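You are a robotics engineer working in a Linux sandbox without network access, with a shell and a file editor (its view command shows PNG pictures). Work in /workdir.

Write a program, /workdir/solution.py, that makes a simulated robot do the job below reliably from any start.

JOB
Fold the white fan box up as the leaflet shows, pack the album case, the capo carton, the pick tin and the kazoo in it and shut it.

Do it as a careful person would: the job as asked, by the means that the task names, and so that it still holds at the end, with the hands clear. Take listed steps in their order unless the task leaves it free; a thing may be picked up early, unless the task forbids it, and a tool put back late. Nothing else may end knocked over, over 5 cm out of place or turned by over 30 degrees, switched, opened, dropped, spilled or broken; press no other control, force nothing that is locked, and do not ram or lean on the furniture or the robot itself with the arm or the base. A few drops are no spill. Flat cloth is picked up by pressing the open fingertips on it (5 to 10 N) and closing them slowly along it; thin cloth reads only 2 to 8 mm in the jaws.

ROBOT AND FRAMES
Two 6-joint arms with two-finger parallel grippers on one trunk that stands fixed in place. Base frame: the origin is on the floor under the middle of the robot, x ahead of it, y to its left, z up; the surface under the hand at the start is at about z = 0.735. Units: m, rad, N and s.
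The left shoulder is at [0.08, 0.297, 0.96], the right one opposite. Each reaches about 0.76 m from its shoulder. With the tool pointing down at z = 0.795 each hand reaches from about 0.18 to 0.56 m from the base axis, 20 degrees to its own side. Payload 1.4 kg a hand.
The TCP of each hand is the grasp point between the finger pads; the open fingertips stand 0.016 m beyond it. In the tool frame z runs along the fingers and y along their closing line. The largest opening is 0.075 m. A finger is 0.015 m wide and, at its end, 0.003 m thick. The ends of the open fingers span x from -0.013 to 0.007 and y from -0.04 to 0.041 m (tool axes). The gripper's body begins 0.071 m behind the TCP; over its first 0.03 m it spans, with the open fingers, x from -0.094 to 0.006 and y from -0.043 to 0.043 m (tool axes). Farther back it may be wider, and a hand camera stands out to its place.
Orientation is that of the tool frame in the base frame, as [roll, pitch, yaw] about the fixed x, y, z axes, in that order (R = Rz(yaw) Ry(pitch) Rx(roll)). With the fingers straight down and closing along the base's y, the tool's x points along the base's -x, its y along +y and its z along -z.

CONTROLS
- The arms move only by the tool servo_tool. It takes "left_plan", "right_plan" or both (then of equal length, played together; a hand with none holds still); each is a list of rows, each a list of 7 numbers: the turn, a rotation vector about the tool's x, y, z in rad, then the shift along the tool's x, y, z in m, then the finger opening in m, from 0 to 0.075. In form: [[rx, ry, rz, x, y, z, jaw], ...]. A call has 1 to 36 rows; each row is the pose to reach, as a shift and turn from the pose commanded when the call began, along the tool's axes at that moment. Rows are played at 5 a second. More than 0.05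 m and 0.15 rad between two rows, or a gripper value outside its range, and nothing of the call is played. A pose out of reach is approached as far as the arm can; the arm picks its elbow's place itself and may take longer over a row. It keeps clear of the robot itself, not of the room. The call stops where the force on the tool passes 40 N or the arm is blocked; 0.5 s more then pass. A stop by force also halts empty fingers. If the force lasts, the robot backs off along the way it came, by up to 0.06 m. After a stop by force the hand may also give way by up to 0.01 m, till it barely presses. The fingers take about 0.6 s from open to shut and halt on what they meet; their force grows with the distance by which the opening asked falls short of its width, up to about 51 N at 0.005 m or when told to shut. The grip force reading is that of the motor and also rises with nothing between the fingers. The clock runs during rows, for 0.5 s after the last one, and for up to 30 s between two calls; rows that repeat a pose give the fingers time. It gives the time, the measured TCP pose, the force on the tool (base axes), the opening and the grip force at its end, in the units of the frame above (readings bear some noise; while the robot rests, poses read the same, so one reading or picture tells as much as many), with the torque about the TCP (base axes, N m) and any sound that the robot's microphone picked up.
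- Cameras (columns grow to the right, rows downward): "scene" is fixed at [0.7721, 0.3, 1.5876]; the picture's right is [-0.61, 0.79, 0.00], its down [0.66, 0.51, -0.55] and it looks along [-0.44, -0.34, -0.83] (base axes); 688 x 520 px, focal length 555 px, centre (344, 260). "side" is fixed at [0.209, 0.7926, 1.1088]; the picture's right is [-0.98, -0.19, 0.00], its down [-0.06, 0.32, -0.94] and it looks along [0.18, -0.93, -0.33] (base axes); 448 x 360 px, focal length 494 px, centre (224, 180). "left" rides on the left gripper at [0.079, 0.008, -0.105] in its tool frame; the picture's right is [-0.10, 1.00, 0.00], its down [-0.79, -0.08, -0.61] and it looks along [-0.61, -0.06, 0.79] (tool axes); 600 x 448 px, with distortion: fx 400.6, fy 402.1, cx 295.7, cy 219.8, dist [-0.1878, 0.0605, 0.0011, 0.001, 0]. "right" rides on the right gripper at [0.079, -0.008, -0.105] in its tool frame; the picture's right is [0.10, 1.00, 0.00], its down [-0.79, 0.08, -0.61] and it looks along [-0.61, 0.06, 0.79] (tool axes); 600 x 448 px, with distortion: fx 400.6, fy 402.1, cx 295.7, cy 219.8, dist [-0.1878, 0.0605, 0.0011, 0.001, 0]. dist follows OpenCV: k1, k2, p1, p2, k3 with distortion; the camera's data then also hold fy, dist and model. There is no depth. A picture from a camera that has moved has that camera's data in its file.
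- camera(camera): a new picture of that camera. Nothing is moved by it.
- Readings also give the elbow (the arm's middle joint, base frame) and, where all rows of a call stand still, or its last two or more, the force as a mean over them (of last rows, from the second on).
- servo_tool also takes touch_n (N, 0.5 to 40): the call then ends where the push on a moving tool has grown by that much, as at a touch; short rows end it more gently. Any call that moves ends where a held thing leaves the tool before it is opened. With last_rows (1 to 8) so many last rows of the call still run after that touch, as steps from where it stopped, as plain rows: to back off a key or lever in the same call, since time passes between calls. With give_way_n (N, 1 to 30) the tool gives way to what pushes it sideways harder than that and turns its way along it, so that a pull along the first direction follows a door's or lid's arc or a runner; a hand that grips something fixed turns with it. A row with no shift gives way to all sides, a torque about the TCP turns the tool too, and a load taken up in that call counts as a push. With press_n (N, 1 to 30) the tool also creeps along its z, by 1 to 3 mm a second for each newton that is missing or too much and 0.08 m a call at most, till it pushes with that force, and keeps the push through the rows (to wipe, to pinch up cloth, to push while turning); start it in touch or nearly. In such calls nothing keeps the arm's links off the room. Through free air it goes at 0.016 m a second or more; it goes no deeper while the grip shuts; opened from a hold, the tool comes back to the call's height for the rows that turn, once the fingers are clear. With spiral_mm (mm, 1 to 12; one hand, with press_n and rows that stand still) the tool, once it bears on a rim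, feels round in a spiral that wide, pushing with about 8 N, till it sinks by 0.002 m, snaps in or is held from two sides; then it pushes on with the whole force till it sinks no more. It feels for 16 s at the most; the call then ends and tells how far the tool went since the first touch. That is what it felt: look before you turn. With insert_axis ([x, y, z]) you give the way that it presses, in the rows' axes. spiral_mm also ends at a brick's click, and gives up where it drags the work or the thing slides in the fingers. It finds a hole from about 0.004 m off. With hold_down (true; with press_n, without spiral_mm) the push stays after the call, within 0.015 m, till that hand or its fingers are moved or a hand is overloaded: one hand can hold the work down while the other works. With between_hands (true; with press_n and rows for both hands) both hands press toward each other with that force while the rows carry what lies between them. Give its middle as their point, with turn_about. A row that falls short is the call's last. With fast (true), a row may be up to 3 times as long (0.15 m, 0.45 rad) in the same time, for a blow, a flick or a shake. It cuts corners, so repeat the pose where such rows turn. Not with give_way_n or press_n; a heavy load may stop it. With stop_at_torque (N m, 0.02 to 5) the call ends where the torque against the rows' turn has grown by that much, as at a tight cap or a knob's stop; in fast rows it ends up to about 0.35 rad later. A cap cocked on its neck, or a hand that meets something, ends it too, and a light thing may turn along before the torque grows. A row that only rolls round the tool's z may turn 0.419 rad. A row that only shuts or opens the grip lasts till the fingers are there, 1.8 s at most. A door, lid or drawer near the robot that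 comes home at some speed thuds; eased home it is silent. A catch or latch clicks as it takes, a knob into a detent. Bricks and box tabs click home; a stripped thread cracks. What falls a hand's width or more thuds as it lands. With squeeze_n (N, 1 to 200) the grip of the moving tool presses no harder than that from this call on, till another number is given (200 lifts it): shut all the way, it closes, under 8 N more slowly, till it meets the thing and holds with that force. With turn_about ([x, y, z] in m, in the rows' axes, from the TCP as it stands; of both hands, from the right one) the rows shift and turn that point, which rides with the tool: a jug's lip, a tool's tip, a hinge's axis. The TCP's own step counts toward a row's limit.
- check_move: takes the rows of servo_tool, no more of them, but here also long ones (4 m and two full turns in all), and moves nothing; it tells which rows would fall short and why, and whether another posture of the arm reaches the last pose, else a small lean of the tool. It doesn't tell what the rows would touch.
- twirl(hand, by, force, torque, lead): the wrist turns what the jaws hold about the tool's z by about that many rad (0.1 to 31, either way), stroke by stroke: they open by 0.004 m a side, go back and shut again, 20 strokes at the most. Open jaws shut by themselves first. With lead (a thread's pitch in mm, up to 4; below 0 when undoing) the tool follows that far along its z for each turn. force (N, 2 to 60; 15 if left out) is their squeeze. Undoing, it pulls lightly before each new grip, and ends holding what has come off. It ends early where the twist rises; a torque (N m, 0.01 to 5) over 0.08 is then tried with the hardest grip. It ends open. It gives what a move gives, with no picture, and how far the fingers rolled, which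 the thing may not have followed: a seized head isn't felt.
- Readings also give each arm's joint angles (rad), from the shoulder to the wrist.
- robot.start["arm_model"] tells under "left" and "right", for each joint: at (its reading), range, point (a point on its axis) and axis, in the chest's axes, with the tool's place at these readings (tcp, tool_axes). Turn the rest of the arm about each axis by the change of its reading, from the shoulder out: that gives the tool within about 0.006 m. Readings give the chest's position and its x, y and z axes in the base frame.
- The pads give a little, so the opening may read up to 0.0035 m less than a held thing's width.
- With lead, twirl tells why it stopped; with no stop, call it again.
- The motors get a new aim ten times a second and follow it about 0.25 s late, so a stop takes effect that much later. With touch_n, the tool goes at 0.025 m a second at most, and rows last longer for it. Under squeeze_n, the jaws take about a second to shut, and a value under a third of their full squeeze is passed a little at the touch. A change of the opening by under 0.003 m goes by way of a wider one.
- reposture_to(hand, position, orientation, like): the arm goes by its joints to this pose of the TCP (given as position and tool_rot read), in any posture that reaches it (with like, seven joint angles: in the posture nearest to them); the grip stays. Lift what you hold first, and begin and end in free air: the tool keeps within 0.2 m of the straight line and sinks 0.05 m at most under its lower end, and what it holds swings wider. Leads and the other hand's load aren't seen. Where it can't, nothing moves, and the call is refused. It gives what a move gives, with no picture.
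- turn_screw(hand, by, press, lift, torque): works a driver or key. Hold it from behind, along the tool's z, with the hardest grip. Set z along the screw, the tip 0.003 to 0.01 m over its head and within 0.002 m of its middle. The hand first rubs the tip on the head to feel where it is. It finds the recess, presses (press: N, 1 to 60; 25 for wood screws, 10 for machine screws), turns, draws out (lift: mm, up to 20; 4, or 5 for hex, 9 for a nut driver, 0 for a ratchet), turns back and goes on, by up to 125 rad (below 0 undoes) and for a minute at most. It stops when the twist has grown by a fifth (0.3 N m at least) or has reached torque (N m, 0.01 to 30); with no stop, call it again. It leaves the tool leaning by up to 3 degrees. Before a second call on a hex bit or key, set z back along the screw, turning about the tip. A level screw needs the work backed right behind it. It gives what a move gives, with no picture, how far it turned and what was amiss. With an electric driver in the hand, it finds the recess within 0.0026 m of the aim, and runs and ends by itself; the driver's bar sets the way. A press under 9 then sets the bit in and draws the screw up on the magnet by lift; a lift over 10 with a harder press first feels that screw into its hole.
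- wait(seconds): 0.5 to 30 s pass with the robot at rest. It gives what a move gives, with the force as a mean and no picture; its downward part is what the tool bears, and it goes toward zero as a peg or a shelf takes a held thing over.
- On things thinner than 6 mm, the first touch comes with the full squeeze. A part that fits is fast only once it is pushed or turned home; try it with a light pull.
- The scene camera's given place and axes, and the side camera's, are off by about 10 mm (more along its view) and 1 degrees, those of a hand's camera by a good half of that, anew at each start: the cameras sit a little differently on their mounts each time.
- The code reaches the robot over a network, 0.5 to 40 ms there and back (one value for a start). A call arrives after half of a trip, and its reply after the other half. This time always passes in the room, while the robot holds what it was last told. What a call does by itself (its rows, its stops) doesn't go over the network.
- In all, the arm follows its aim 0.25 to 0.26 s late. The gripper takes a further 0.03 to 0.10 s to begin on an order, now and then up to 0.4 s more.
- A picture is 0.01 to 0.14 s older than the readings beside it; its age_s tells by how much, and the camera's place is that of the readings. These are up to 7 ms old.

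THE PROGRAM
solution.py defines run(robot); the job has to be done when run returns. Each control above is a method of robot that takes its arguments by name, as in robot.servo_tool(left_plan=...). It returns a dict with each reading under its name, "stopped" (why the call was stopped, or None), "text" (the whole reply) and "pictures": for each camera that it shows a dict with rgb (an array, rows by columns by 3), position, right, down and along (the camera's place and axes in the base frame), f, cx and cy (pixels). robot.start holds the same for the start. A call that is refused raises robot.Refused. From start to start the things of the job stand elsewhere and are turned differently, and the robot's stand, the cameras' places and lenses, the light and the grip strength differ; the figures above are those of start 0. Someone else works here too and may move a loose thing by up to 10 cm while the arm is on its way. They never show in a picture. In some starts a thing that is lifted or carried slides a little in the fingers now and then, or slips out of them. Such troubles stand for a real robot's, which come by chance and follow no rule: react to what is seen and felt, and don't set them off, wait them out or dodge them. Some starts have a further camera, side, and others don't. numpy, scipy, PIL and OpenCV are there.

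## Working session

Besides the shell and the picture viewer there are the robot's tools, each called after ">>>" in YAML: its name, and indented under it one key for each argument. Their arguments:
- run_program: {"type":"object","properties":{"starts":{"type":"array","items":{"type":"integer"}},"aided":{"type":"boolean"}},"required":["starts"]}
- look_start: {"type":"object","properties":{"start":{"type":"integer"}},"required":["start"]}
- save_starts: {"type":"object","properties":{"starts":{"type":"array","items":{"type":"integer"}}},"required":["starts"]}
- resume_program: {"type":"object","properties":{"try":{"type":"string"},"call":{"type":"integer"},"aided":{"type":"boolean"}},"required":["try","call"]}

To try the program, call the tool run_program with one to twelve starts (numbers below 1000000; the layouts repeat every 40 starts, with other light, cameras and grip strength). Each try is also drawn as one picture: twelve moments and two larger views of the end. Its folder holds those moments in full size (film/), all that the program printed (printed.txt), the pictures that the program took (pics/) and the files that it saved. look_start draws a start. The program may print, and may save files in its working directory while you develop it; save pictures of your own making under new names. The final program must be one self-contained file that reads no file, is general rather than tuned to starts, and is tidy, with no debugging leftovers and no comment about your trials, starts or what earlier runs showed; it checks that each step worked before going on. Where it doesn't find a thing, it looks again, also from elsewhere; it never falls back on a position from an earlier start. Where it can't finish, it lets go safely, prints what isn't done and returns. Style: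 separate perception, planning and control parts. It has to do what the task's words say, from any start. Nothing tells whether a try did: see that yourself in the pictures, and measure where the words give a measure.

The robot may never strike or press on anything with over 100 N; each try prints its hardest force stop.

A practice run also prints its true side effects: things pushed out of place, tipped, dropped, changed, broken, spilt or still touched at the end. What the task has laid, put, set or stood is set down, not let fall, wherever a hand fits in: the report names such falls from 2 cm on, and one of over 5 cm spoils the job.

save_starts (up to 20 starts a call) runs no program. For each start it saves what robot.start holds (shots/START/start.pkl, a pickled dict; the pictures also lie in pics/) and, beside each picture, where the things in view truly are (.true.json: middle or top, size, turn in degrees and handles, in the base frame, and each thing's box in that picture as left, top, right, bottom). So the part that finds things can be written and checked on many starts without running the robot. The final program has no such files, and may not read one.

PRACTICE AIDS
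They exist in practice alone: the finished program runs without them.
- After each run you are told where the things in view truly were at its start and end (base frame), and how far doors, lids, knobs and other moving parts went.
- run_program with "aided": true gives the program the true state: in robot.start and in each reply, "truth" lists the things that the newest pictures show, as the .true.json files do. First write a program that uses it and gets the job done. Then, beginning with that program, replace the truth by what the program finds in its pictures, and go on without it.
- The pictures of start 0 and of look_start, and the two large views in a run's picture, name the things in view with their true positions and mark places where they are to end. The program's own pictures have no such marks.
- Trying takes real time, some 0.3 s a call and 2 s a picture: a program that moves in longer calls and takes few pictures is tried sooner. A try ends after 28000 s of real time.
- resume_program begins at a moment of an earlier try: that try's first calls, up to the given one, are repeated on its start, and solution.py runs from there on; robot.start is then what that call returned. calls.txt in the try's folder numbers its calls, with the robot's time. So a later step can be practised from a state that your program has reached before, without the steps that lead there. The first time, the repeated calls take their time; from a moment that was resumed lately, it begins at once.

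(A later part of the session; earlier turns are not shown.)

```bash
cd /workdir; cat src/m_fold.py
```

```text
from l_worker import *
# ======================================================================================================================
# Skills: folding
# ======================================================================================================================

STANDING = {"far wall": 70, "near wall": 66, "far wing": 83, "near wing": 83, "flap": 56}
LEAST_TILT = 22


class BoxFolder(Worker):
    def angle(self, name):
        return self.tracker.folds[name]

    def check_panel(self, folder):
        """Looks at what a folding move has done. A tilted tray may have tipped back, and its lid up against the hand."""
        tilt = self.angle("base")
        if tilt < 5:
            self.look(folder.hand)
            return
        tipped = [{"base": (tilt - rise, 0.3 + 0.4 * (tilt - rise)), "back wall": (rise, 6)} for rise in (tilt, tilt / 2)]
        self.doubts = (*self.doubts, *tipped)
        self.rig.wait(1.5)
        if self.look("scene", folder.hand) and self.angle("back wall") > 5:
            self.foresee(tipped[0], {"base": (tilt, 4), "back wall": (0, 0.3)})
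            self.do((folder, [raised(folder.hover(), 95, stride=15), Way(rows=6)]))
            self.look("scene", folder.hand)

    def lift(self, task, name):
        """Raises a flat or nearly flat panel by some degrees."""
        lifter, = self.get_ready(task)
        angle = self.angle(name)
        self.foresee({name: (angle + 11, 4)}, {name: (angle, 2)}, {name: (angle + 24, 5)}, shift=5)
        if not (self.lift_flat(lifter) if angle < 5 else self.lift_further(lifter, angle)):
            self.foresee({name: (angle, 2)})
        self.do((lifter, lifter.let_go()), squeeze=FULL_SQUEEZE)
        self.check_panel(lifter)
        if self.angle(name) < angle + 4:
            self.failed.append(lifter)

    def land_beside_edge(self, lifter):
        """Sets the outer finger down until it stands close outside a flat panel. Returns where it stands."""
        wanted = aim = lifter.reach + lifter.GAP
        for _ in range(3):
            self.do((lifter, lifter.land(aim)), squeeze=FULL_SQUEEZE)
            x = self.felt(lifter, lifter.outer(lifter.opening))[0]
            if abs(x - wanted) < 2:
                break
            aim += 0.8 * (wanted - x)
        return x

    def lift_flat(self, lifter):
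        """Tells whether the fingers got a grip."""
        self.do((lifter, lifter.close_gap(self.land_beside_edge(lifter))), squeeze=lifter.SQUEEZE)
        width = self.rig.width(lifter.hand)
        self.do((lifter, lifter.take_flat_edge(self.felt(lifter, lifter.outer(width))[0], width)))
        if not self.await_grip(lifter, 7) or self.rig.width(lifter.hand) < lifter.reach:
            return False
        width = self.rig.width(lifter.hand)
        lifter = lifter.moved(self.felt(lifter, lifter.outer(width))[0] - lifter.reach)
        self.do((lifter, lifter.first_swing(width) + [Way(rows=12)]))
        return True

    def lift_further(self, lifter, angle):
        """Tells whether the fingers got a grip."""
        squeeze, press, pull = lifter.loads(angle)
        self.do((lifter, lifter.take_raised_edge(angle, press, pull)), squeeze=squeeze)
        if not self.await_grip(lifter, 3) and self.rig.width(lifter.hand) < 25:
            return False
        self.do((lifter, lifter.further_swing(angle) + [Way(rows=12)]))
        return True

    def bend(self, task, name):
        """Bends a raised panel over so far that it stays up."""
        bender, = self.get_ready(task)
        angle, is_wall = self.angle(name), "wall" in name
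        self.foresee({name: (77 if is_wall else 65, 6)}, {name: (angle, 3)}, {name: (52, 7)})
        self.do((bender, bender.take_raised_edge(angle, 11, 1) + bender.stand_up(angle)), squeeze=8)
        self.do((bender, bender.pinch()), squeeze=30)
        self.await_grip(bender, 15)
        self.do((bender, bender.bend()), squeeze=40)
        self.rig.wait(10 if is_wall else 2)
        self.do((bender, bender.let_go()), squeeze=FULL_SQUEEZE)
        self.check_panel(bender)

    def overfold(self, task, name):
        folder, = self.get_ready(task)
        angle = self.angle(name)
        self.foresee({name: (89, 6)}, {name: (angle, 3)}, {name: (112, 8)})
        self.do((folder, folder.close_in()), squeeze=9)
        if self.await_grip(folder, 6) and self.rig.width(folder.hand) > 35:
            width = self.rig.arms[folder.hand].jaw = self.rig.width(folder.hand)
            folder = folder.moved(self.felt(folder, folder.outer(width))[0] - 1.5)
            self.do((folder, folder.fold_over(1.5 - width)), squeeze=FULL_SQUEEZE)
            self.rig.wait(6)
        self.do((folder, folder.let_go()), squeeze=FULL_SQUEEZE)
        self.check_panel(folder)

    def stand_panel_up(self, name):
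        """One move toward a standing side wall, wing or flap. Tells whether it stands."""
        if "lid" in lineage(name) and self.angle("base") < LEAST_TILT:
            self.tilt_tray(name, self.planner.tilting_again)
            return False
        tasks, angle = self.planner.stages[name], self.angle(name)
        phase = int(np.searchsorted((30, 55)[:len(tasks) - 1], angle))
        self.make_room(name, tasks[phase:])
        (self.lift, self.bend, self.overfold)[phase](tasks[phase], name)
        return self.angle(name) > STANDING[name]

    def fold_ear(self, name):
        self.make_room(name, self.planner.stages[name])
        sweeper, holder = self.get_ready(self.planner.stages[name][0])
        angle, wall = self.angle(name), PANELS[name].parent
        lean = self.angle(wall)
        behind = sweeper.get_behind(angle, lean)
        self.foresee({name: (83, 6), wall: (lean - 2, 5)}, *({name: (a, 9)} for a in (angle, 30, 57, 105)))
        self.do((holder, holder.press()), (sweeper, behind[:1]))
        self.do((sweeper, behind + sweeper.sweep(angle, lean)))
        self.rig.wait(7)
        self.do((sweeper, sweeper.let_go(lean)))
        if name == "far front ear":
            self.do((sweeper, sweeper.right_wall(lean)))
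        self.do((holder, holder.let_go()))
        self.look(sweeper.hand, holder.hand)
        if self.angle(name) < 74:
            self.failed.append(sweeper)
        return self.angle(name) >= 74

    def hold_near_wall(self, holder):
        """Returns the holder for the wall as it stands, and its pose in the box frame."""
        holder = holder.for_folds(self.tracker.folds)
        self.pinch(holder)
        return holder, inverse(self.tracker.box) @ self.rig.aimed(holder.hand).tool

    def raise_front_wall(self, stage):
        self.make_room(stage, self.planner.stages[stage])
        scooper, holder = self.get_ready(self.planner.stages[stage][0])
        holder, held = self.hold_near_wall(holder)
        grip = self.grip_on_box(holder)
        self.foresee({"front wall": (45, 7), "wall top": (2, 2), "inner wall": (2, 2)},
                     {"front wall": (0, 3)}, {"front wall": (22, 9)}, shift=6)
        self.do((holder, holder.roll(held)))
        self.do((scooper, scooper.reach_under()))
        self.do((holder, holder.press(held, 3, 6)), (scooper, [scooper.at_angle(18, rows=6)]))
        self.follow(holder, grip)
        self.do((scooper, scooper.raise_wall() + [Way(rows=15)]))
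        self.follow(holder, grip)
        self.do((scooper, scooper.let_go()))
        self.do((holder, holder.let_go()))
        self.look(scooper.hand, holder.hand)
        return self.angle("front wall") > 25

    def crease_wall_top(self, stage):
        self.make_room(stage, self.planner.stages[stage])
        creaser, holder = self.get_ready(self.planner.stages[stage][0])
        holder, held = self.hold_near_wall(holder)
        self.do((holder, holder.press(held, 3, 4)))
        if not self.look(creaser.hand):
            return False
        grip, angle = self.grip_on_box(holder), self.angle("front wall")
        self.foresee(*({"front wall": (12, 6), "wall top": (top, 8), "inner wall": (inner, 4 + inner / 4)}
                       for top, inner in ((62, 2), (5, 50), (20, 2))))
        self.do((creaser, creaser.press_flat(angle)))
        self.do((creaser, creaser.pinch()), squeeze=30)
        self.await_grip(creaser, 15)
        self.do((creaser, creaser.bend()), squeeze=40)
        self.rig.wait(8)
        self.follow(holder, grip)
        self.do((creaser, creaser.let_go()), squeeze=FULL_SQUEEZE)
        self.do((holder, holder.let_go()))
        self.look(creaser.hand, holder.hand)
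        return self.angle("wall top") > 42

    def roll_inner_wall(self):
        roller, holder = self.get_ready(self.planner.stages["inner wall"][0])
        holder, held = self.hold_near_wall(holder)
        self.do((holder, holder.press(held, 3, 4)))
        if not self.look(roller.hand):
            return
        front, top, inner = (self.angle(name) for name in ("front wall", "wall top", "inner wall"))
        rolled = {"front wall": (91, 2), "wall top": (76, 5), "inner wall": (102, 5), "far wall": (87, 4), "near wall": (88, 2),
                  "far front ear": (88, 2), "near front ear": (88, 2)}
        self.foresee(rolled, *({"front wall": (48, 9), "wall top": (55, 8), "inner wall": (inner, 12), "far wall": (77, 4),
                                "near wall": (77, 4), "far front ear": (80, 4), "near front ear": (80, 4)} for inner in (5, 30, 60)),
                     {"front wall": (12, 6), "wall top": (75, 12), "inner wall": (2, 4), "far wall": (73, 4), "near wall": (77, 4),
                      "far front ear": (80, 4), "near front ear": (80, 4)})
        self.do((roller, roller.get_behind(front, top, inner) + roller.raise_wall(front, 55, inner)))
        self.do((holder, holder.press(held, 93 - holder.angle, 5)))
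        grip = self.grip_on_box(holder)
        self.do((roller, roller.raise_wall(55, 90, inner)))
        for force in (12, 14, 16, 18):
            self.follow(holder, grip)
            self.do((roller, roller.ease() + roller.press_in(force)))
            if self.felt(roller, roller.tip(-26))[1] < 40:
                self.do((roller, roller.descend()))
                self.follow(holder, grip)
                self.do((holder, [Way(pushes=[], rows=2), Way(jaw=14, rows=3)]))
                self.seat_tabs(roller)
                break
        self.do((roller, roller.let_go()))
        self.do((holder, holder.for_folds({"near wall": 89}).let_go()))
        self.look(roller.hand, holder.hand)

    def seat_tabs(self, seater):
        """Nudges the inner wall on, a little farther each time, until its tabs drop into their slots."""
        self.do((seater, seater.close_in()))
        for opening in (11.3, 10.5, 9.7, 9, 8):
            if "click" not in self.rig.heard:
                self.do((seater, seater.nudge(opening)))

    def lock_front(self, stage):
        """Rolls the inner wall in and presses its tabs into their slots, which is heard."""
        tasks = self.planner.stages[stage]
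        self.make_room(stage, tasks)
        self.rig.heard = ""
        if self.is_rolled():
            seater, = self.get_ready(tasks[1])
            self.tracker.unsettle(6, 2)
            self.do((seater, seater.straddle()))
            self.seat_tabs(seater)
            self.do((seater, seater.let_go()))
        else:
            self.roll_inner_wall()
        if "click" not in self.rig.heard and self.is_rolled():
            presser, = self.get_ready(tasks[2])
            self.do((presser, presser.take(20) + presser.let_go()))
        if "click" in self.rig.heard:
            self.tracker.lock(LOCKED)
            self.doubts = ()
        return "click" in self.rig.heard

    def is_rolled(self):
        return sum(map(self.angle, ("front wall", "wall top", "inner wall"))) > 245

    def tilt_tray(self, stage, tasks):
        """Holds the lid down and tilts the tray so far that it stays up."""
        self.make_room(stage, tasks)
        tilter, holder = self.get_ready(tasks[0])
        angle = self.angle("base") + self.angle("back wall")
        self.do((holder, holder.press()))
        if angle > 5:
            self.foresee({"base": (angle, 4), "back wall": (0, 0.3)}, shift=10)
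            if not self.look("scene", tilter.hand):
                return
            angle = self.angle("base")
        self.foresee({"base": (36, 5), "back wall": (0, 0.3)}, {"base": (angle, 2)}, {"base": (18, 7)},
                     {"base": (0, 0.3), "back wall": (25, 9)}, shift=9)
        self.do((tilter, tilter.touch(angle)))
        self.do((tilter, tilter.tilt(angle)))
        self.rig.wait(10)
        self.do((tilter, tilter.let_go()))
        self.do((holder, [holder.at(2), Way(shifted(holder.at(holder.height - 20).tool, -80 * Y))]))
        self.look("scene", holder.hand)

    def fold_back_wall(self, stage):
        is_creased = self.angle("base") + self.angle("back wall") > 14
        self.tilt_tray(stage, self.planner.tilting_again if is_creased else self.planner.stages[stage])
        return self.angle("base") > LEAST_TILT

    def set_tray_down(self, stage):
        if self.angle("base") < 5:
            return True
        self.make_room(stage, self.planner.stages[stage])
        leveller, = self.get_ready(self.planner.stages[stage][0])
        angle = self.angle("base")
        self.foresee({"base": (0, 0.3), "back wall": (angle, 5)}, {"base": (angle, 4), "back wall": (0, 0.3)}, shift=8)
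        self.do((leveller, leveller.push_down(angle)))
        self.look("scene", leveller.hand)
        return self.angle("base") < 5

    def shut_lid(self, stage):
        self.make_room(stage, self.planner.stages[stage])
        tucker, pusher = self.get_ready(self.planner.stages[stage][0])
        wall = self.angle("back wall")
        self.foresee({"back wall": (89, 2), "lid": (92, 2), "flap": (87, 2), "far wing": (90, 2), "near wing": (90, 2)},
                     *({"back wall": (back, 8), "lid": (lid, 10), "flap": (66, 8)} for back, lid in ((45, 5), (50, 45), (75, 75))))
        self.do((tucker, tucker.take(12)), (pusher, [pusher.hover(wall), pusher.behind(wall, 35, stride=20)]))
        self.check_holds(tucker)
        self.do((pusher, pusher.raise_lid(wall)), (tucker, tucker.press(12, 3.5)))
        self.check_holds(tucker, pusher)
        self.do((tucker, tucker.stand_back()))
        self.do((pusher, [pusher.lower(55)]))
        stages = [(v, 88, (-push, -0.2 * push), 55, (0.8 * push, -3.5 - 0.3 * push)) for v, push in ((84, 2), (76, 5), (68, 5.5))]
        stages += [(67, z, (-5.5, 0), lid, (4.5, -press)) for lid, z, press in ((61, 80, 7), (67, 72, 8), (73, 68, 10), (79, 68, 12))]
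        for v, z, on_flap, lid, on_lid in stages:
            self.do((tucker, [tucker.before_flap(v, z, on_flap, rows=4)]), (pusher, [pusher.lower(lid, on_lid)]))
            self.check_holds(tucker, pusher)
        self.do((tucker, tucker.withdraw()), (pusher, [pusher.lower(82, (0, -6))]))
        self.do((pusher, pusher.press_shut() + [Way(rows=12)]))
        self.do((pusher, [Way(pushes=[]), raised(pusher.press_shut()[0], 110)]))
        self.look("scene", pusher.hand)
        return self.angle("lid") > 85
```

```bash
cd /workdir; cat src/g_tracker.py src/k_control.py src/o_job.py
```

```text
from g_goods import *
# ======================================================================================================================
# Perception: keeping track of the box
# ======================================================================================================================

GOOD_FIT, SURE_FIT = 0.5, 0.62


class Tracker:
    """Holds what is believed about the box, the arms and the cameras, and corrects it by pictures."""

    def __init__(self):
        self.belief = first_belief()
        self.random = np.random.default_rng(0)
        self.last_joints = {hand: np.zeros(6) for hand in HANDS}
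        self.locked = ()

    @property
    def box(self):
        return box_frame(self.belief)

    @property
    def folds(self):
        return fold_angles(self.belief)

    def expect(self, folds):
        """Takes note of angles and their spreads, by name, that folds should have now."""
        self.belief = self.belief.assuming(folds)

    def lock(self, folds):
        """Takes note of folds that can't change any more."""
        self.expect({name: (angle, 0.3) for name, angle in folds.items()})
        self.locked = tuple(folds)

    def unsettle(self, shift=3.0, turn_by=1.0, folds=1.0):
        """Takes note that the box was touched."""
        self.belief.loosen("box", [shift, shift, turn_by])
        for name, angle in self.folds.items():
            if abs(angle) > 5 and name not in self.locked:
                self.belief.loosen(name, folds)

    def note_posture(self, view):
        if view.camera in HANDS:
            joints = view.joints[view.camera]
            kept = np.exp(-(length(joints - self.last_joints[view.camera]) / 0.7) ** 2)
            self.belief.fade(view.camera + " slack", min(kept, 0.95), SLACK)
            self.last_joints[view.camera] = joints

    def fit_box(self, prior, view):
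        """The belief after one picture, the log odds that the picture supports it, and the share of matched edges."""
        free = free_pixels(prior, view)

        def model(belief):
            edges = unmasked(box_edges(view, camera_pose(belief, view), box_frame(belief), fold_angles(belief)), view, free)
            return edges, box_slopes(belief, view, edges)

        belief, edges, matched = fit_edges(view, prior, prior, model, free, self.random)
        odds = 2 * edges.weights @ (matched - 0.42 * edges.chances)
        surprise = length(np.linalg.solve(prior.root(), belief.mean - prior.mean)) ** 2 / 2
        return belief, odds - surprise, edges.weights @ matched / (edges.weights @ edges.chances + 2)

    def best_fit(self, prior, views, states):
        """The belief after pictures, for the state of the folds that they support most; None if they support none.

        The first state is the likeliest.
        """
        results = []
        for number, state in enumerate(states):
            belief, supports = prior.assuming(state), []
            for view in views:
                fitted, odds, share = self.fit_box(belief, view)
                if share > GOOD_FIT and odds > 0:
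                    belief, supports = fitted, supports + [odds]
            if supports:
                results.append((belief, sum(supports) - 2.0 * (number > 0)))
        if len(results) < 2:
            return results[0][0] if results else None
        beliefs, totals = zip(*results)
        return beliefs[np.argmax(totals + 0.7 * sum(colour_odds(beliefs, view) for view in views))]

    def correct(self, views, doubts=()):
        """Corrects the belief by pictures of one moment. Doubts are other states of the folds that may be the case.

        Returns whether a picture showed the box near where it was expected.
        """
        for view in views:
            self.note_posture(view)
        prior = self.belief
        expected = {name: (prior[name][0], prior.spread(name)[0]) for doubt in doubts for name in doubt}
        states = [{**expected, **doubt} for doubt in ({}, *doubts)]
        fitted = self.best_fit(prior, views, states)
        if fitted is None:
            return False
        if doubts:
            # With the box in its place, the states are compared on equal terms.
            placed = fitted.copy()
            placed.covariance += 0.03 * prior.covariance
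            fitted = self.best_fit(placed, views, states) or fitted
        self.belief = fitted
        return True

    def search(self, view, middle, spans, doubts=()):
        """Looks for the box within spans in x, y and yaw around a place, with its folds as expected or as doubted."""
        finds = []
        for state in ({}, *doubts):
            prior = self.belief.assuming(state)
            place, contrast = search_box(prior, view, middle, spans)
            prior.reset("box", place, [12, 12, 3])
            fitted, odds, share = self.fit_box(prior, view)
            if contrast > 0.2 and share > SURE_FIT and odds > 6:
                finds.append((odds, fitted["box"]))
        if finds:
            self.belief.reset("box", max(finds, key=lambda find: find[0])[1], [8, 8, 2])
        return bool(finds) and self.correct([view], doubts)

    def fit_fingers(self, view):
        """Corrects the mount of a hand's camera by the outlines of the open fingers."""
        belief, edges, matched = fit_edges(view, self.belief, self.belief, lambda state: finger_edges(state, view),
                                           None, self.random)
        if edges.weights @ matched > GOOD_FIT * edges.weights @ edges.chances:
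            self.belief = belief
from g_tracker import *
from h_ways import *
# ======================================================================================================================
# Control
# ======================================================================================================================

ROWS_A_CALL = 36
FULL_SQUEEZE = 200
FREE_STEP, LOADED_STEP = 0.13, 0.06


class Interrupted(Exception):
    """A move ended before its last row."""


@dataclass
class Command:
    tool: np.ndarray
    jaw: float
    joint_step: float          # the most that a joint may turn in a row on the way there


@dataclass
class ArmState:
    command: np.ndarray        # the pose last sent to the arm
    joints: np.ndarray         # the readings that it is meant to give
    jaw: float
    heading: np.ndarray = field(default_factory=lambda: np.zeros(6))   # for each joint, the way it last went
    wrench: np.ndarray = field(default_factory=lambda: np.zeros(6))
    in_step: bool = True       # whether the command is known
    was_stopped: bool = False  # whether a stop has left it known only roughly


class Rig:
    """Moves the soft arms to true poses: it allows for their errors, their friction and the loads that they bear."""

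    def __init__(self, robot, tracker):
        self.robot, self.tracker = robot, tracker
        self.readings = robot.start
        self.heard = ""
        self.arms = {hand: self.resting(hand, in_step=False) for hand in HANDS}

    def resting(self, hand, in_step=True):
        tool = tool_reading(self.readings, hand)
        return ArmState(tool, joints_for(hand, tool), min(self.width(hand), WIDEST), in_step=in_step)

    def width(self, hand):
        return 1000 * self.readings[hand + "_width"]

    def grip_force(self, hand):
        return self.readings[hand + "_grip_force"]

    def aimed(self, hand):
        return true_posture(self.tracker.belief, hand, self.arms[hand].joints)

    def measured(self, hand):
        """The true pose of the tool, by the readings and the load."""
        posture = true_posture(self.tracker.belief, hand, joints_for(hand, tool_reading(self.readings, hand)))
        return Posture(hand, posture.joints - JOINT_FLEX * posture.torques(self.arms[hand].wrench)).tool

    def check_arrival(self, hand):
        """Makes sure that a hand in free air stands where it was sent."""
        distance, angle = separation(tool_reading(self.readings, hand), self.arms[hand].command)
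        if distance > 22 or angle > 5:
            self.arms[hand] = self.resting(hand, in_step=False)
            raise Interrupted(f"the {hand} hand is off its way")

    def forget_stops(self):
        """For hands in free air: has them take a fresh command before they next move, if they were stopped."""
        for arm in self.arms.values():
            arm.in_step &= not arm.was_stopped

    def view(self, camera):
        return View(camera, self.robot.camera(camera=camera)["pictures"][camera], self.readings)

    def take(self, reply):
        self.readings = reply
        self.heard += "".join(line for line in reply["text"].splitlines() if "heard" in line)

    def wait(self, seconds):
        self.take(self.robot.wait(seconds=seconds))

    def reposture(self, hand, tool):
        """Goes by the joints to a pose of the readings. This unloads the arm and makes its command known."""
        tool = Posture(hand, nearest_reachable(hand, joints_for(hand, tool))).tool
        try:
            self.take(self.robot.reposture_to(hand=hand, position=(tool[:3, 3] / 1000).tolist(),
                                              orientation=Rotation.from_matrix(tool[:3, :3]).as_euler("xyz").tolist()))
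        except self.robot.Refused as refusal:
            self.arms[hand].in_step = True
            raise Interrupted(str(refusal)) from refusal
        self.arms[hand] = ArmState(tool, joints_for(hand, tool), self.arms[hand].jaw)

    def commands(self, hand, frame, ways):
        """The command for each row of a path in a frame."""
        if not self.arms[hand].in_step:
            self.reposture(hand, tool_reading(self.readings, hand))
        arm, back = self.arms[hand], inverse(frame)
        rows = path_rows(ways, back @ self.aimed(hand).tool, turned_wrench(back, arm.wrench), arm.jaw)
        commands = []
        for tool, wrench, jaw in rows:
            posture = Posture(hand, joints_for(hand, frame @ tool))
            joints = nearest_reachable(hand, readings_for(self.tracker.belief, posture))
            arm.heading = np.clip(arm.heading + (joints - arm.joints) / np.radians(0.15), -1, 1)
            arm.joints, arm.wrench, arm.jaw = joints, turned_wrench(frame, wrench), jaw
            lead = posture.friction_band() * arm.heading + posture.torques(arm.wrench) * JOINT_GIVE
            command = Posture(hand, nearest_reachable(hand, joints + lead)).tool
            commands.append(Command(command, jaw, LOADED_STEP if length(wrench[:3]) > 7 else FREE_STEP))
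        return commands

    def rows_through(self, goals):
        """Rows, each with a command for each hand, that go through the goals in steps that the arms can follow."""
        last, rows = {hand: self.arms[hand].command for hand in goals[0]}, []
        for goal in goals:
            count = 1
            for hand, command in goal.items():
                distance, angle = separation(last[hand], command.tool)
                turned = np.abs(joints_for(hand, command.tool) - joints_for(hand, last[hand])) * [1, 1, 1, 0.7, 0.7, 0.5]
                count = max(count, int(np.ceil(max(distance / 48, angle / 8.3, turned.max() / command.joint_step))))
            rows += [{hand: replace(command, tool=between(last[hand], command.tool, share)) for hand, command in goal.items()}
                     for share in np.arange(1, count + 1) / count]
            last = {hand: command.tool for hand, command in goal.items()}
        return rows

    def move(self, paths, frame=np.eye(4), squeeze=None, holding=False):
        """Plays paths, given by hand in a frame, together. Unless holding, it goes on where card leaves the fingers."""
        commands = {hand: self.commands(hand, frame, ways) for hand, ways in paths.items()}
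        rows = self.rows_through([{hand: steps[min(number, len(steps) - 1)] for hand, steps in commands.items()}
                                  for number in range(max(map(len, commands.values())))])
        while rows:
            stopped = self.play(rows[:ROWS_A_CALL], squeeze)
            if "out of reach" in self.readings["text"]:
                self.arms.update({hand: self.resting(hand, in_step=False) for hand in (HANDS if stopped else paths)})
                raise Interrupted("a pose was out of reach")
            if not stopped:
                rows = rows[ROWS_A_CALL:]
            elif "left the tool" in stopped and not holding:
                rows = self.taken_up_again(rows, stopped)
            else:
                self.arms = {hand: replace(self.resting(hand), was_stopped=True) for hand in HANDS}
                raise Interrupted(stopped)

    def taken_up_again(self, rows, stopped):
        """The rows that a stop has left, for both hands, as it has unloaded both."""
        number = re.search(r"row (\d+)", stopped)
        still = {hand: Command(arm.command, arm.jaw, LOADED_STEP) for hand, arm in self.arms.items()}
        for hand, arm in self.arms.items():
            arm.command, arm.was_stopped = tool_reading(self.readings, hand), True
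        first = min(int(number.group(1)) if number else ROWS_A_CALL, len(rows)) - 1
        return self.rows_through([{**still, **row} for row in rows[first:]])

    def play(self, rows, squeeze):
        """Sends rows to the robot, and tells why it stopped, if it did."""
        options = {} if squeeze is None else {"squeeze_n": squeeze}
        for hand in rows[0]:
            steps = [(inverse(self.arms[hand].command) @ row[hand].tool, row[hand].jaw) for row in rows]
            options[hand + "_plan"] = [[*rotation_vector(step[:3, :3]).tolist(), *(step[:3, 3] / 1000).tolist(),
                                        float(np.clip(jaw, 0, WIDEST)) / 1000] for step, jaw in steps]
            self.arms[hand].command = rows[-1][hand].tool
        try:
            self.take(self.robot.servo_tool(**options))
        except self.robot.Refused as refusal:
            self.arms = {hand: self.resting(hand, in_step=False) for hand in HANDS}
            raise Interrupted(str(refusal)) from refusal
        return self.readings["stopped"]
from m_fold import *
from n_pack import *
# ======================================================================================================================
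# The job
# ======================================================================================================================


class Job(BoxFolder, Packer):
    def __init__(self, robot):
        super().__init__(robot)
        self.steps = []       # those that are left, each with its name, its skill and its number of tries

    def list_steps(self):
        place = self.tracker.belief["box"]
        walls = sorted(WALLS_UP, key=lambda name: -self.planner.rate(self.planner.stages[name], place))
        self.planner.stages = {name: self.planner.stages[name] for name in (*walls, *self.planner.stages)}
        return ([(name, self.stand_panel_up, 16) for name in walls] + [(name, self.fold_ear, 5) for name in EARS]
                + [("front wall", self.raise_front_wall, 4), ("wall top", self.crease_wall_top, 4)]
                + [("inner wall", self.lock_front, 8), ("back wall", self.fold_back_wall, 4)]
                + [(name, self.stand_panel_up, 18) for name in ("near wing", "far wing", "flap")]
                + [("tray", self.set_tray_down, 4)] + [(name, self.pack, 6) for name in GOODS]
                + [("contents", self.check_contents, 3), ("lid", self.shut_lid, 3)])

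    def insist(self, name, skill, tries):
        """Repeats a skill until it tells that its step is done."""
        is_upset = False
        for _ in range(tries):
            try:
                if is_upset:
                    self.back_off()
                    self.look("scene", *HANDS)
                    is_upset = False
                if skill(name):
                    return
            except Interrupted:
                self.failed += self.busy
                is_upset = True
        raise Unfinished(f"the step with the {name} didn't succeed")

    def work(self):
        if not self.steps:
            self.survey()
            self.steps = self.list_steps()
        while self.steps:
            self.insist(*self.steps[0])
            del self.steps[0]

    def clear_hands(self):
        """Lets go of everything and parks the hands."""
        self.back_off()
        with suppress(Interrupted):
            if self.planner.room:
                self.go_to({})


def run(robot):
    job = Job(robot)
    try:
        job.work()
        print("The box is folded, packed and shut.")
    except Unfinished as reason:
        print(f"Stopped, as {reason}. Not done: {', '.join(step[0] for step in job.steps) or 'all steps'}.")
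    job.clear_hands()
```

```bash
cd /workdir; cat src/e_vision.py
```

```text
from b_arm import *
from c_box import *
# ======================================================================================================================
# Perception: pictures and edges
# ======================================================================================================================


def tool_reading(reply, hand):
    return pose(Rotation.from_euler("xyz", reply[hand + "_tool_rot"]).as_matrix(),
                1000 * np.array(reply[hand + "_position"]))


class View:
    """One picture with its lens, its camera's nominal pose and the arms' readings."""

    def __init__(self, camera, picture, readings):
        self.camera = camera
        self.rgb = np.asarray(picture["rgb"], np.uint8)
        self.height, self.width = self.rgb.shape[:2]
        self.focal = np.array([picture["f"], picture.get("fy", picture["f"])], float)
        self.centre = np.array([picture["cx"], picture["cy"]], float) - 0.5
        self.distortion = np.array(picture.get("dist", np.zeros(5)), float)
        left, _, right = np.linalg.svd(np.column_stack([picture["right"], picture["down"], picture["along"]]))
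        self.nominal = pose(left @ right, 1000 * np.array(picture["position"]))
        self.tools = {hand: tool_reading(readings, hand) for hand in HANDS}
        self.joints = {hand: joints_for(hand, self.tools[hand]) for hand in HANDS}
        self.openings = {hand: 1000 * readings[hand + "_width"] for hand in HANDS}
        colour = cv2.GaussianBlur(self.rgb.astype(np.float32), (0, 0), 0.7) + 6
        self.light = (colour[..., 1] + colour[..., 2]) / 2
        self.level = cv2.blur(cv2.dilate(self.light, np.ones((9, 9))), (5, 5)) + 15
        self.blueness = cv2.GaussianBlur((colour[..., 2] - colour[..., 0]) / self.level, (0, 0), 0.6)

    def pixels(self, points):
        """Where points given in the camera's frame show."""
        depth = np.maximum(points[..., 2], 1e-3)
        x, y = points[..., 0] / depth, points[..., 1] / depth
        if self.distortion.any():
            k1, k2, p1, p2, k3 = self.distortion
            radius = np.minimum(x * x + y * y, 2.0)
            scale = 1 + radius * (k1 + radius * (k2 + radius * k3))
            x, y = (x * scale + 2 * p1 * x * y + p2 * (radius + 2 * x * x),
                    y * scale + 2 * p2 * x * y + p1 * (radius + 2 * y * y))
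        return np.stack([x, y], -1) * self.focal + self.centre

    def inside(self, pixels, border=4):
        return ((pixels > border) & (pixels < [self.width - 1 - border, self.height - 1 - border])).all(-1)

    def read(self, image, pixels):
        """The image's values at a grid of pixels."""
        pixels = pixels.astype(np.float32)
        return cv2.remap(image, pixels[..., 0], pixels[..., 1], cv2.INTER_LINEAR, borderMode=cv2.BORDER_REPLICATE)


BRIGHT_INSIDE, ANY_STEP, DARK_INSIDE = 1, 0, -1


@dataclass
class Edges:
    """Points on a model's edges as one camera should see them."""
    points: np.ndarray     # in the base frame
    pixels: np.ndarray
    normals: np.ndarray    # outward, in the picture
    gains: np.ndarray      # pixels along the normal for each mm that the point moves along the base axes
    kinds: np.ndarray
    weights: np.ndarray
    owners: np.ndarray     # the part that each belongs to
    chances: np.ndarray    # how likely each is to show

    def __len__(self):
        return len(self.points)

    def only(self, keep):
        return Edges(*(values[keep] for values in vars(self).values()))


def project_edges(view, eye, points, outwards, tangents, kinds, lines, owners, spacing):
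    """Edge points seen from the camera pose eye. One straight line counts as a few measurements at the most."""
    axes = eye[:3, :3]
    local = (points - eye[:3, 3]) @ axes
    pixels = view.pixels(local)
    slopes = np.stack([view.pixels(local + axis) - pixels for axis in axes], -1)
    along = np.einsum("nij,nj->ni", slopes, tangents)
    scale = np.linalg.norm(along, axis=1) + 1e-9
    normals = np.column_stack([along[:, 1], -along[:, 0]]) / scale[:, None]
    normals *= np.sign(np.einsum("ni,nij,nj->n", normals, slopes, outwards) + 1e-12)[:, None]
    keep = view.inside(pixels) & (local[:, 2] > 30)
    spans = scale * spacing * keep
    totals = np.bincount(lines, spans)[lines] + 1e-9
    weights = spans / totals * 4 * np.tanh(totals / 60)
    gains = np.einsum("ni,nij->nj", normals, slopes)
    return Edges(points, pixels, normals, gains, kinds, weights, owners, np.full(len(points), 0.75)).only(keep)


def edge_profiles(view, edges, reach, open_pixels=None):
    """How much each edge point's picture looks like its edge, from -reach to reach pixels along the normal.

    Returns the strength of the step there and its likeness from 0 to 1.
    """
    offsets = np.arange(-reach - 1, reach + 2)
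    grid = edges.pixels[:, None] + offsets[:, None] * edges.normals[:, None]
    tangents = 2 * edges.normals[:, None, ::-1] * [1, -1]
    lights = [view.read(view.light, grid + side * tangents) for side in (-1, 0, 1)]
    light = sum(lights) / 3
    blue = sum(view.read(view.blueness, grid + side * tangents) for side in (-1, 0, 1)) / 3
    level = view.read(view.level, grid[:, 1:-1])
    step = (light[:, :-2] - light[:, 2:]) / level
    kinds = edges.kinds[:, None]
    step = np.where(kinds == ANY_STEP, np.abs(step), np.maximum(step * kinds, 0))
    tint = np.maximum(blue[:, :-2] - blue[:, 2:], 0) * (kinds != DARK_INSIDE)
    strength = np.hypot(step, np.where(step > 0.2, 0, 1.3 * tint))
    strength = np.maximum(strength - 0.7 * np.abs(lights[0] - lights[2])[:, 1:-1] / level, 0)
    strength *= view.inside(grid[:, 1:-1], 1)
    if open_pixels is not None:
        strength *= view.read(open_pixels, grid[:, 1:-1])
    peaks = strength >= maximum_filter1d(strength, 3, axis=1)
    return strength, peaks * strength ** 2 / (strength ** 2 + 0.05 ** 2)


def nearest_steps(strength, likeness, tolerance):
    """For each profile, the offset in pixels of the best step near its middle and that step's likeness."""
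    reach = strength.shape[1] // 2
    offsets = np.arange(-reach, reach + 1)
    best = np.clip((likeness * np.exp(-0.5 * (offsets / tolerance) ** 2)).argmax(1), 1, 2 * reach - 1)
    rows = np.arange(len(best))
    before, peak, after = (strength[rows, best + k] for k in (-1, 0, 1))
    return offsets[best] + np.clip((before - after) / np.minimum(2 * (before - 2 * peak + after), -1e-6), -0.5, 0.5), \
        likeness[rows, best]


def best_deviation(likeness, weights, start, gains, random):
    """The deviation, in units of a standard normal prior, that lays most edge points on steps of their profiles.

    Edge point i lands at start[i] + gains[i] @ deviation pixels from the middle of its profile.
    """
    _, spreads, directions = np.linalg.svd(gains * np.sqrt(weights / weights.sum())[:, None], full_matrices=False)
    count = max(1, int((spreads > 0.25).sum()))
    spreads, directions = spreads[:count], directions[:count]
    gains = (gains @ directions.T).astype(np.float32)
    middle = (start + likeness.shape[1] // 2).astype(np.float32)
    rows = np.arange(len(likeness)) * likeness.shape[1]
    swarm = random.standard_normal((2500, count)) * 1.2
    swarm[0] = 0
    blur = max(spreads[0] / 4, 1.5)
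    while True:
        smooth = gaussian_filter1d(maximum_filter1d(likeness, 2 * int(blur / 2) + 1, axis=1), blur * 0.6, axis=1)
        smooth = smooth * (1.0 + 0.5 / blur) - 0.7 * gaussian_filter1d(smooth, 4 * blur, axis=1)
        smooth[:, [0, -1]] = 0
        for _ in range(2):
            places = np.clip(swarm.astype(np.float32) @ gains.T + middle + 0.5, 0, likeness.shape[1] - 1).astype(int)
            scores = 2 * smooth.ravel()[places + rows] @ weights - 0.5 * (swarm ** 2).sum(1)
            best = swarm[np.argsort(-scores)[:40]]
            jitter = random.standard_normal((760, count)) * np.minimum(0.8, blur / spreads)
            swarm = np.vstack([best, np.tile(best, (19, 1)) + jitter * (random.random(jitter.shape) < 0.5)])
        if blur <= 1.5:
            return best[0] @ directions
        blur = max(blur * 0.6, 1.5)


# ======================================================================================================================
# Perception: where the box is and how the arms and cameras truly stand
# ======================================================================================================================

SPACING = 4.0
SAG = np.radians([0.0, 0.07, 0.12, 0.6, 0.6, 0.0])      # rad for each N m of the arm's own weight
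SLACK = np.radians([0.1, 0.1, 0.15, 0.25, 0.25, 0.25])  # the part of the joints' error that changes with the posture


def panel_samples(panel):
    """Flat points and normals on a panel's edges, their line numbers and the fold that each lies on, if any."""
    points, normals, lines = outline_samples(panel.outline, SPACING)
    folds = np.array([dict(panel.creases).get(line, "") for line in lines], object)
    for number, hole in enumerate(panel.holes):
        more = outline_samples(np.array(hole), SPACING)
        points, normals = np.vstack([points, more[0]]), np.vstack([normals, more[1]])
        lines, folds = np.r_[lines, more[2] + 4 * (number + 1)], np.r_[folds, [""] * len(more[2])]
    return points, normals, lines, folds


PANEL_SAMPLES = {name: panel_samples(panel) for name, panel in PANELS.items()}
PANEL_NAMES = list(PANELS)


def card_on_rays(frames, eye, points):
    """Which sight lines meet card before their point, and which behind it."""
    before, behind = np.zeros((2, len(points)), bool)
    reach = np.linalg.norm(points - eye, axis=1)
    for name, frame in frames.items():
        back = inverse(frame)
        start, ends = apply(back, eye), apply(back, points)
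        with np.errstate(divide="ignore", invalid="ignore"):
            share = np.nan_to_num((CARD / 2 - start[2]) / (ends[:, 2] - start[2]), posinf=-1, neginf=-1)
        meets = (share > 0) & PANELS[name].covers(start + share[:, None] * (ends - start))
        before |= meets & ((1 - share) * reach > 0.5)
        behind |= meets & (share > 1)
    return before, behind


def box_edges(view, eye, box, folds, names=PANEL_NAMES):
    """The edges of the faces of the card that are turned to the camera."""
    frames = panel_frames(box, folds)
    parts = []
    for name in names:
        frame = frames[name]
        points, normals, lines, on_fold = PANEL_SAMPLES[name]
        local_eye = apply(inverse(frame), eye[:3, 3])
        bends = [abs(folds.get(fold, 0) + folds.get("base", 0) * (fold == "back wall")) if fold else 90
                 for fold in on_fold]
        points = points + Z * CARD * (local_eye[2] > CARD / 2)
        sight = local_eye - points
        sight /= np.linalg.norm(sight, axis=1)[:, None]
        edge_on, cut_shows = np.abs(sight[:, 2]) < 0.08, ((sight * normals).sum(1) > 0.3) & (on_fold == "")
        keep = (np.array(bends) > 30) & (cut_shows | ~edge_on)
        cut_shows |= lines >= len(PANELS[name].outline)
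        number, in_shade = PANEL_NAMES.index(name), edge_on | (frame[2, 2] * np.sign(local_eye[2]) < 0.6)
        parts.append([values[keep] for values in (
            apply(frame, points), normals @ frame[:3, :3].T, np.cross(normals, Z) @ frame[:3, :3].T, cut_shows,
            in_shade, on_fold != "", lines + 20 * number, np.full(len(points), number))])
    points, outwards, tangents, cut_shows, in_shade, folded, lines, owners = map(np.concatenate, zip(*parts))
    hidden, _ = card_on_rays(frames, eye[:3, 3], points - 0.5 * outwards)
    _, card_behind = card_on_rays(frames, eye[:3, 3], points + 1.2 * outwards)
    faint = ~cut_shows & (card_behind | folded)
    kinds = np.where(faint | in_shade, ANY_STEP, BRIGHT_INSIDE)
    trust = np.where(folded, np.where(card_behind, 0.15, 0.4), np.where(faint, 0.6, 1.0))
    shown = ~hidden
    edges = project_edges(view, eye, points[shown], outwards[shown], tangents[shown], kinds[shown], lines[shown],
                          np.flatnonzero(shown), SPACING)
    chances = np.where(folded, 0.25, np.where(kinds == ANY_STEP, 0.58, 0.76))
    kept = edges.owners
    return replace(edges, weights=edges.weights * trust[kept], owners=owners[kept], chances=chances[kept])


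class Belief:
    """A Kalman filter's mean and covariance, with named parts."""

    def __init__(self, spreads):
        sizes = np.cumsum([0] + [len(spread) for spread in spreads.values()])
        self.parts = {name: slice(start, end) for name, start, end in zip(spreads, sizes, sizes[1:])}
        self.mean = np.zeros(sizes[-1])
        self.covariance = np.diag(np.concatenate(list(spreads.values())) ** 2.0)

    def __getitem__(self, name):
        return self.mean[self.parts[name]]

    def spread(self, name):
        return np.sqrt(np.diag(self.covariance)[self.parts[name]])

    def loosen(self, name, spread):
        part = self.parts[name]
        self.covariance[part, part] += np.diag(np.broadcast_to(spread, part.stop - part.start) ** 2.0)

    def fade(self, name, kept, spread):
        """Keeps only a share of what is known of a part whose own spread is given."""
        part = self.parts[name]
        self.mean[part] *= kept
        self.covariance[part] *= kept
        self.covariance[:, part] *= kept
        self.loosen(name, np.sqrt(1 - kept ** 2) * np.asarray(spread, float))

    def reset(self, name, value, spread):
        self.fade(name, 0.0, spread)
        self.mean[self.parts[name]] = value

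    def copy(self):
        twin = copy.copy(self)
        twin.mean, twin.covariance = self.mean.copy(), self.covariance.copy()
        return twin

    def assuming(self, parts):
        """A copy with other values and spreads for some parts, given by name."""
        twin = self.copy()
        for name, (value, spread) in parts.items():
            twin.reset(name, value, spread)
        return twin

    def root(self):
        return np.linalg.cholesky(self.covariance + 1e-12 * np.eye(len(self.mean)))

    def updated(self, slopes, residuals, precisions):
        """The belief after measurements that are linear in the deviation from the mean."""
        root = self.root()
        gains = slopes @ root
        shrunk = np.linalg.inv(np.eye(len(root)) + gains.T @ (gains * precisions[:, None]))
        result = self.copy()
        result.mean += root @ shrunk @ gains.T @ (precisions * residuals)
        result.covariance = root @ (shrunk + shrunk.T) @ root.T / 2
        return result


def first_belief():
    degree = np.radians(1)
    spreads = {"box": [200.0, 200.0, 60.0]}
    spreads.update({name: [0.05] for name in PANELS})
    for hand in HANDS:
        spreads[hand + " joints"] = np.radians([1.5, 2.3, 3.0, 4.2, 2.6, 3.3])
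        spreads[hand + " slack"] = SLACK
        spreads[hand] = [0.35 * degree] * 3 + [3.5, 3.5, 7.0]
    spreads["scene"] = spreads["side"] = [degree] * 3 + [10.0, 10.0, 18.0]
    belief = Belief(spreads)
    for hand in HANDS:
        # However large the joints' errors are, they leave the TCP within some mm in the middle of the arm's range.
        middle = Posture(hand, joints_for(hand, pose(np.diag([-1, 1, -1]), (320, 230 * SIDE[hand], 790))))
        slopes = np.zeros((3, len(belief.mean)))
        slopes[:, belief.parts[hand + " joints"]] = middle.tool_motions().T[:3]
        belief = belief.updated(slopes, np.zeros(3), np.full(3, 1 / 5.0 ** 2))
    return belief


def joint_errors(belief, posture):
    """How far the joints truly stand from their readings, without a load."""
    sag = SAG * (posture.weight_torques() - [0, 7, 0, 0, 0, 0])
    return sag + belief[posture.hand + " joints"] + belief[posture.hand + " slack"]


def true_posture(belief, hand, readings):
    return Posture(hand, readings + joint_errors(belief, Posture(hand, readings)))


def readings_for(belief, posture):
    """The reverse of true_posture."""
    rough = Posture(posture.hand, posture.joints - joint_errors(belief, posture))
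    return posture.joints - joint_errors(belief, rough)


def camera_pose(belief, view):
    error = belief[view.camera]
    nominal = view.nominal
    if view.camera in HANDS:
        mount = inverse(view.tools[view.camera]) @ nominal
        nominal = true_posture(belief, view.camera, view.joints[view.camera]).tool @ mount
    return nominal @ pose(rotation(error[:3]), error[3:])


def box_frame(belief):
    return on_table(belief["box"])


def fold_angles(belief):
    return {name: float(belief[name][0]) for name in PANELS}


def turning_slope(edges, point, axis):
    """Pixels along each normal for a rad that the edges turn about an axis."""
    return np.cross(edges.points - point, edges.gains) @ axis


def camera_slopes(belief, view, edges, with_joints=True):
    """How the edges move in the picture with the errors of the camera's mount and of its arm."""
    eye = camera_pose(belief, view)
    slopes = np.zeros((len(edges), len(belief.mean)))
    slopes[:, belief.parts[view.camera]] = -np.hstack([turning_slope(edges, eye[:3, 3], eye[:3, :3]),
                                                       edges.gains @ eye[:3, :3]])
    if view.camera in HANDS and with_joints:
        arm = true_posture(belief, view.camera, view.joints[view.camera])
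        joints = -np.column_stack([turning_slope(edges, place, axis) for place, axis in zip(arm.places, arm.axes)])
        slopes[:, belief.parts[view.camera + " joints"]] = slopes[:, belief.parts[view.camera + " slack"]] = joints
    return slopes


def box_slopes(belief, view, edges):
    """How the box's edges move in the picture with every part of the belief."""
    box = box_frame(belief)
    slopes = camera_slopes(belief, view, edges)
    slopes[:, belief.parts["box"]] = np.column_stack(
        [edges.gains[:, :2], np.radians(turning_slope(edges, box[:3, 3], Z))])
    for name, frame in panel_frames(box, fold_angles(belief)).items():
        moved = np.array([name in lineage(owner) for owner in PANEL_NAMES])[edges.owners]
        slope = turning_slope(edges, apply(frame, PANELS[name].pivot), frame[:3, :3] @ PANELS[name].axis)
        slopes[:, belief.parts[name].start] = np.radians(slope) * moved
    return slopes


# The outline of an open finger as the hand's camera sees it: x, distance from the pad's plane, z.
FINGER_OUTLINE = np.array([(5.8, 14.6, -28), (5.8, 7.6, -11.3), (5.8, 2.8, 15.8), (5.8, 0.2, 15.8), (-7.7, 0.2, 16),
                           (-37, 0.2, -26.4)])


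def finger_edges(belief, view):
    """The outlines of the camera's own fingers, and their slopes."""
    hand = view.camera
    tool = true_posture(belief, hand, view.joints[hand]).tool
    eye = camera_pose(belief, view)
    points, outwards, tangents, lines = [], [], [], []
    for sign in (-1, 1):
        outline = apply(tool, (FINGER_OUTLINE + Y * view.openings[hand] / 2) * [1, sign, 1])
        for number, (start, end) in enumerate(zip(outline, outline[1:])):
            for share in np.linspace(0.15, 0.85, 12):
                point = start + share * (end - start)
                outward = unit(cross(end - start, point - eye[:3, 3]))
                points.append(point)
                outwards.append(outward * np.sign(outward @ (point - outline.mean(0))))
                tangents.append(unit(end - start))
                lines.append(number + 5 * (sign > 0))
    lines = np.array(lines)
    edges = project_edges(view, eye, np.array(points), np.array(outwards), np.array(tangents),
                          np.full(len(lines), DARK_INSIDE), lines, lines, 2.0)
    edges = replace(edges, weights=np.maximum(edges.weights, 0.2))
    return edges, camera_slopes(belief, view, edges, with_joints=False)


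def hand_outline(opening):
    """Convex pieces of a gripper in the tool frame."""
    return [finger_points(opening, -1), finger_points(opening, 1), corners(*hand_blocks(opening)[0])]


def free_pixels(belief, view, margin=None):
    """1 where no part of the robot stands in the picture, within a margin of pixels, else 0."""
    to_camera = inverse(camera_pose(belief, view))
    mask = np.ones((view.height, view.width), np.float32)
    pieces = [] if view.camera in HANDS else [corners(*MOUNTING_PLATE)]
    for hand in HANDS:
        links = true_posture(belief, hand, view.joints[hand]).links
        pieces += [apply(links["tool"], piece) for piece in hand_outline(view.openings[hand])]
        if hand != view.camera:
            pieces += [apply(links[link], corners(low, high)) for link, low, high in ARM_BLOCKS]
    for piece in pieces:
        local = apply(to_camera, piece)
        local = local[local[:, 2] > 20]
        if len(local) > 2:
            outline = np.clip(view.pixels(local), -3000, 3000).astype(np.int32)
            cv2.fillConvexPoly(mask, cv2.convexHull(outline), 0)
    margin = margin or (10 if view.camera in HANDS else 5)
    return cv2.erode(mask, np.ones((2 * margin + 1,) * 2))


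def card_pixels(belief, view):
    """1 where the box should show in the picture, else 0."""
    to_camera = inverse(camera_pose(belief, view))
    mask = np.zeros((view.height, view.width), np.uint8)
    for name, frame in panel_frames(box_frame(belief), fold_angles(belief)).items():
        local = apply(to_camera @ frame, PANEL_SAMPLES[name][0][PANEL_SAMPLES[name][2] < len(PANELS[name].outline)] + CARD / 2 * Z)
        local = local[local[:, 2] > 20]
        if len(local) > 2:
            cv2.fillPoly(mask, [np.clip(view.pixels(local), -3000, 3000).round().astype(np.int32)], 1)
    return mask


def colour_odds(beliefs, view):
    """For each belief, the log odds that the colours inside its outline of the box are those of the card.

    The colours of the card and of what lies around it are taken from where the beliefs agree.
    """
    masks, free = np.array([card_pixels(belief, view) for belief in beliefs]), free_pixels(beliefs[0], view) > 0.5
    scale = view.focal[0] / length(camera_pose(beliefs[0], view)[:3, 3] - box_frame(beliefs[0])[:3, 3])
    margin, ring = (np.ones((size, size)) for size in (3 + 2 * int(2 * scale), 3 + 2 * int(25 * scale)))
    card = cv2.erode(masks.min(0), margin) > 0
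    around = cv2.dilate(masks.max(0), ring) > cv2.dilate(masks.max(0), margin)
    colour = np.log(cv2.GaussianBlur(view.rgb.astype(np.float32), (0, 0), 1.0) + 8)
    bins = (np.clip(6 * (colour[..., 1] - 2), 0, 23).astype(int), np.clip(25 * (colour[..., 0] - colour[..., 2]) + 10, 0, 39).astype(int))
    counts = [cv2.GaussianBlur(np.bincount((40 * bins[0] + bins[1])[where & free], minlength=960).reshape(24, 40)
                               / (1.0 + (where & free).sum()), (0, 0), 0.7) for where in (card, around)]
    odds = np.clip(np.log((counts[0] + 1e-3) / (counts[1] + 1e-3)), -2, 1)[bins] * free
    return (masks * odds).sum((1, 2)) / (200 * scale ** 2)


def unmasked(edges, view, free):
    return edges.only(view.read(free, edges.pixels[None])[0] > 0.99) if len(edges) else edges


def fit_edges(view, prior, start, model, free, random, search_rounds=2):
    """Fits a model to a picture. model(belief) gives its edges and their slopes.

    Returns the new belief, the edges at the end and how well each of them matched, from 0 to 1.
    """
    belief = start.copy()
    root = prior.root()
    for _ in range(search_rounds):
        edges, slopes = model(belief)
        if len(edges) < 12:
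            return prior, edges, np.zeros(len(edges))
        chosen = np.arange(0, len(edges), 1 + len(edges) // 320)
        few, gains = edges.only(chosen), slopes[chosen] @ root
        offset = slopes[chosen] @ (prior.mean - belief.mean)
        reach = int(np.clip(np.percentile(2.7 * np.linalg.norm(gains, axis=1) + np.abs(offset), 85), 8, 150))
        _, likeness = edge_profiles(view, few, reach, free)
        weights = few.weights * len(edges) / len(few)
        belief.mean = prior.mean + root @ best_deviation(likeness, weights, offset, gains, random)
    for tolerance in (4.0, 2.5, 1.5, 1.2, 1.0):
        edges, slopes = model(belief)
        if len(edges) < 12:
            return prior, edges, np.zeros(len(edges))
        offsets, likeness = nearest_steps(*edge_profiles(view, edges, 8, free), tolerance)
        noise = np.hypot(0.5, 0.35 * np.linalg.norm(edges.gains, axis=1))
        matched = likeness / (1 + (offsets / (tolerance * np.maximum(noise, 1))) ** 2) ** 2
        belief = prior.updated(slopes, offsets + slopes @ (belief.mean - prior.mean),
                               edges.weights * matched / noise ** 2)
    return belief, edges, matched
```

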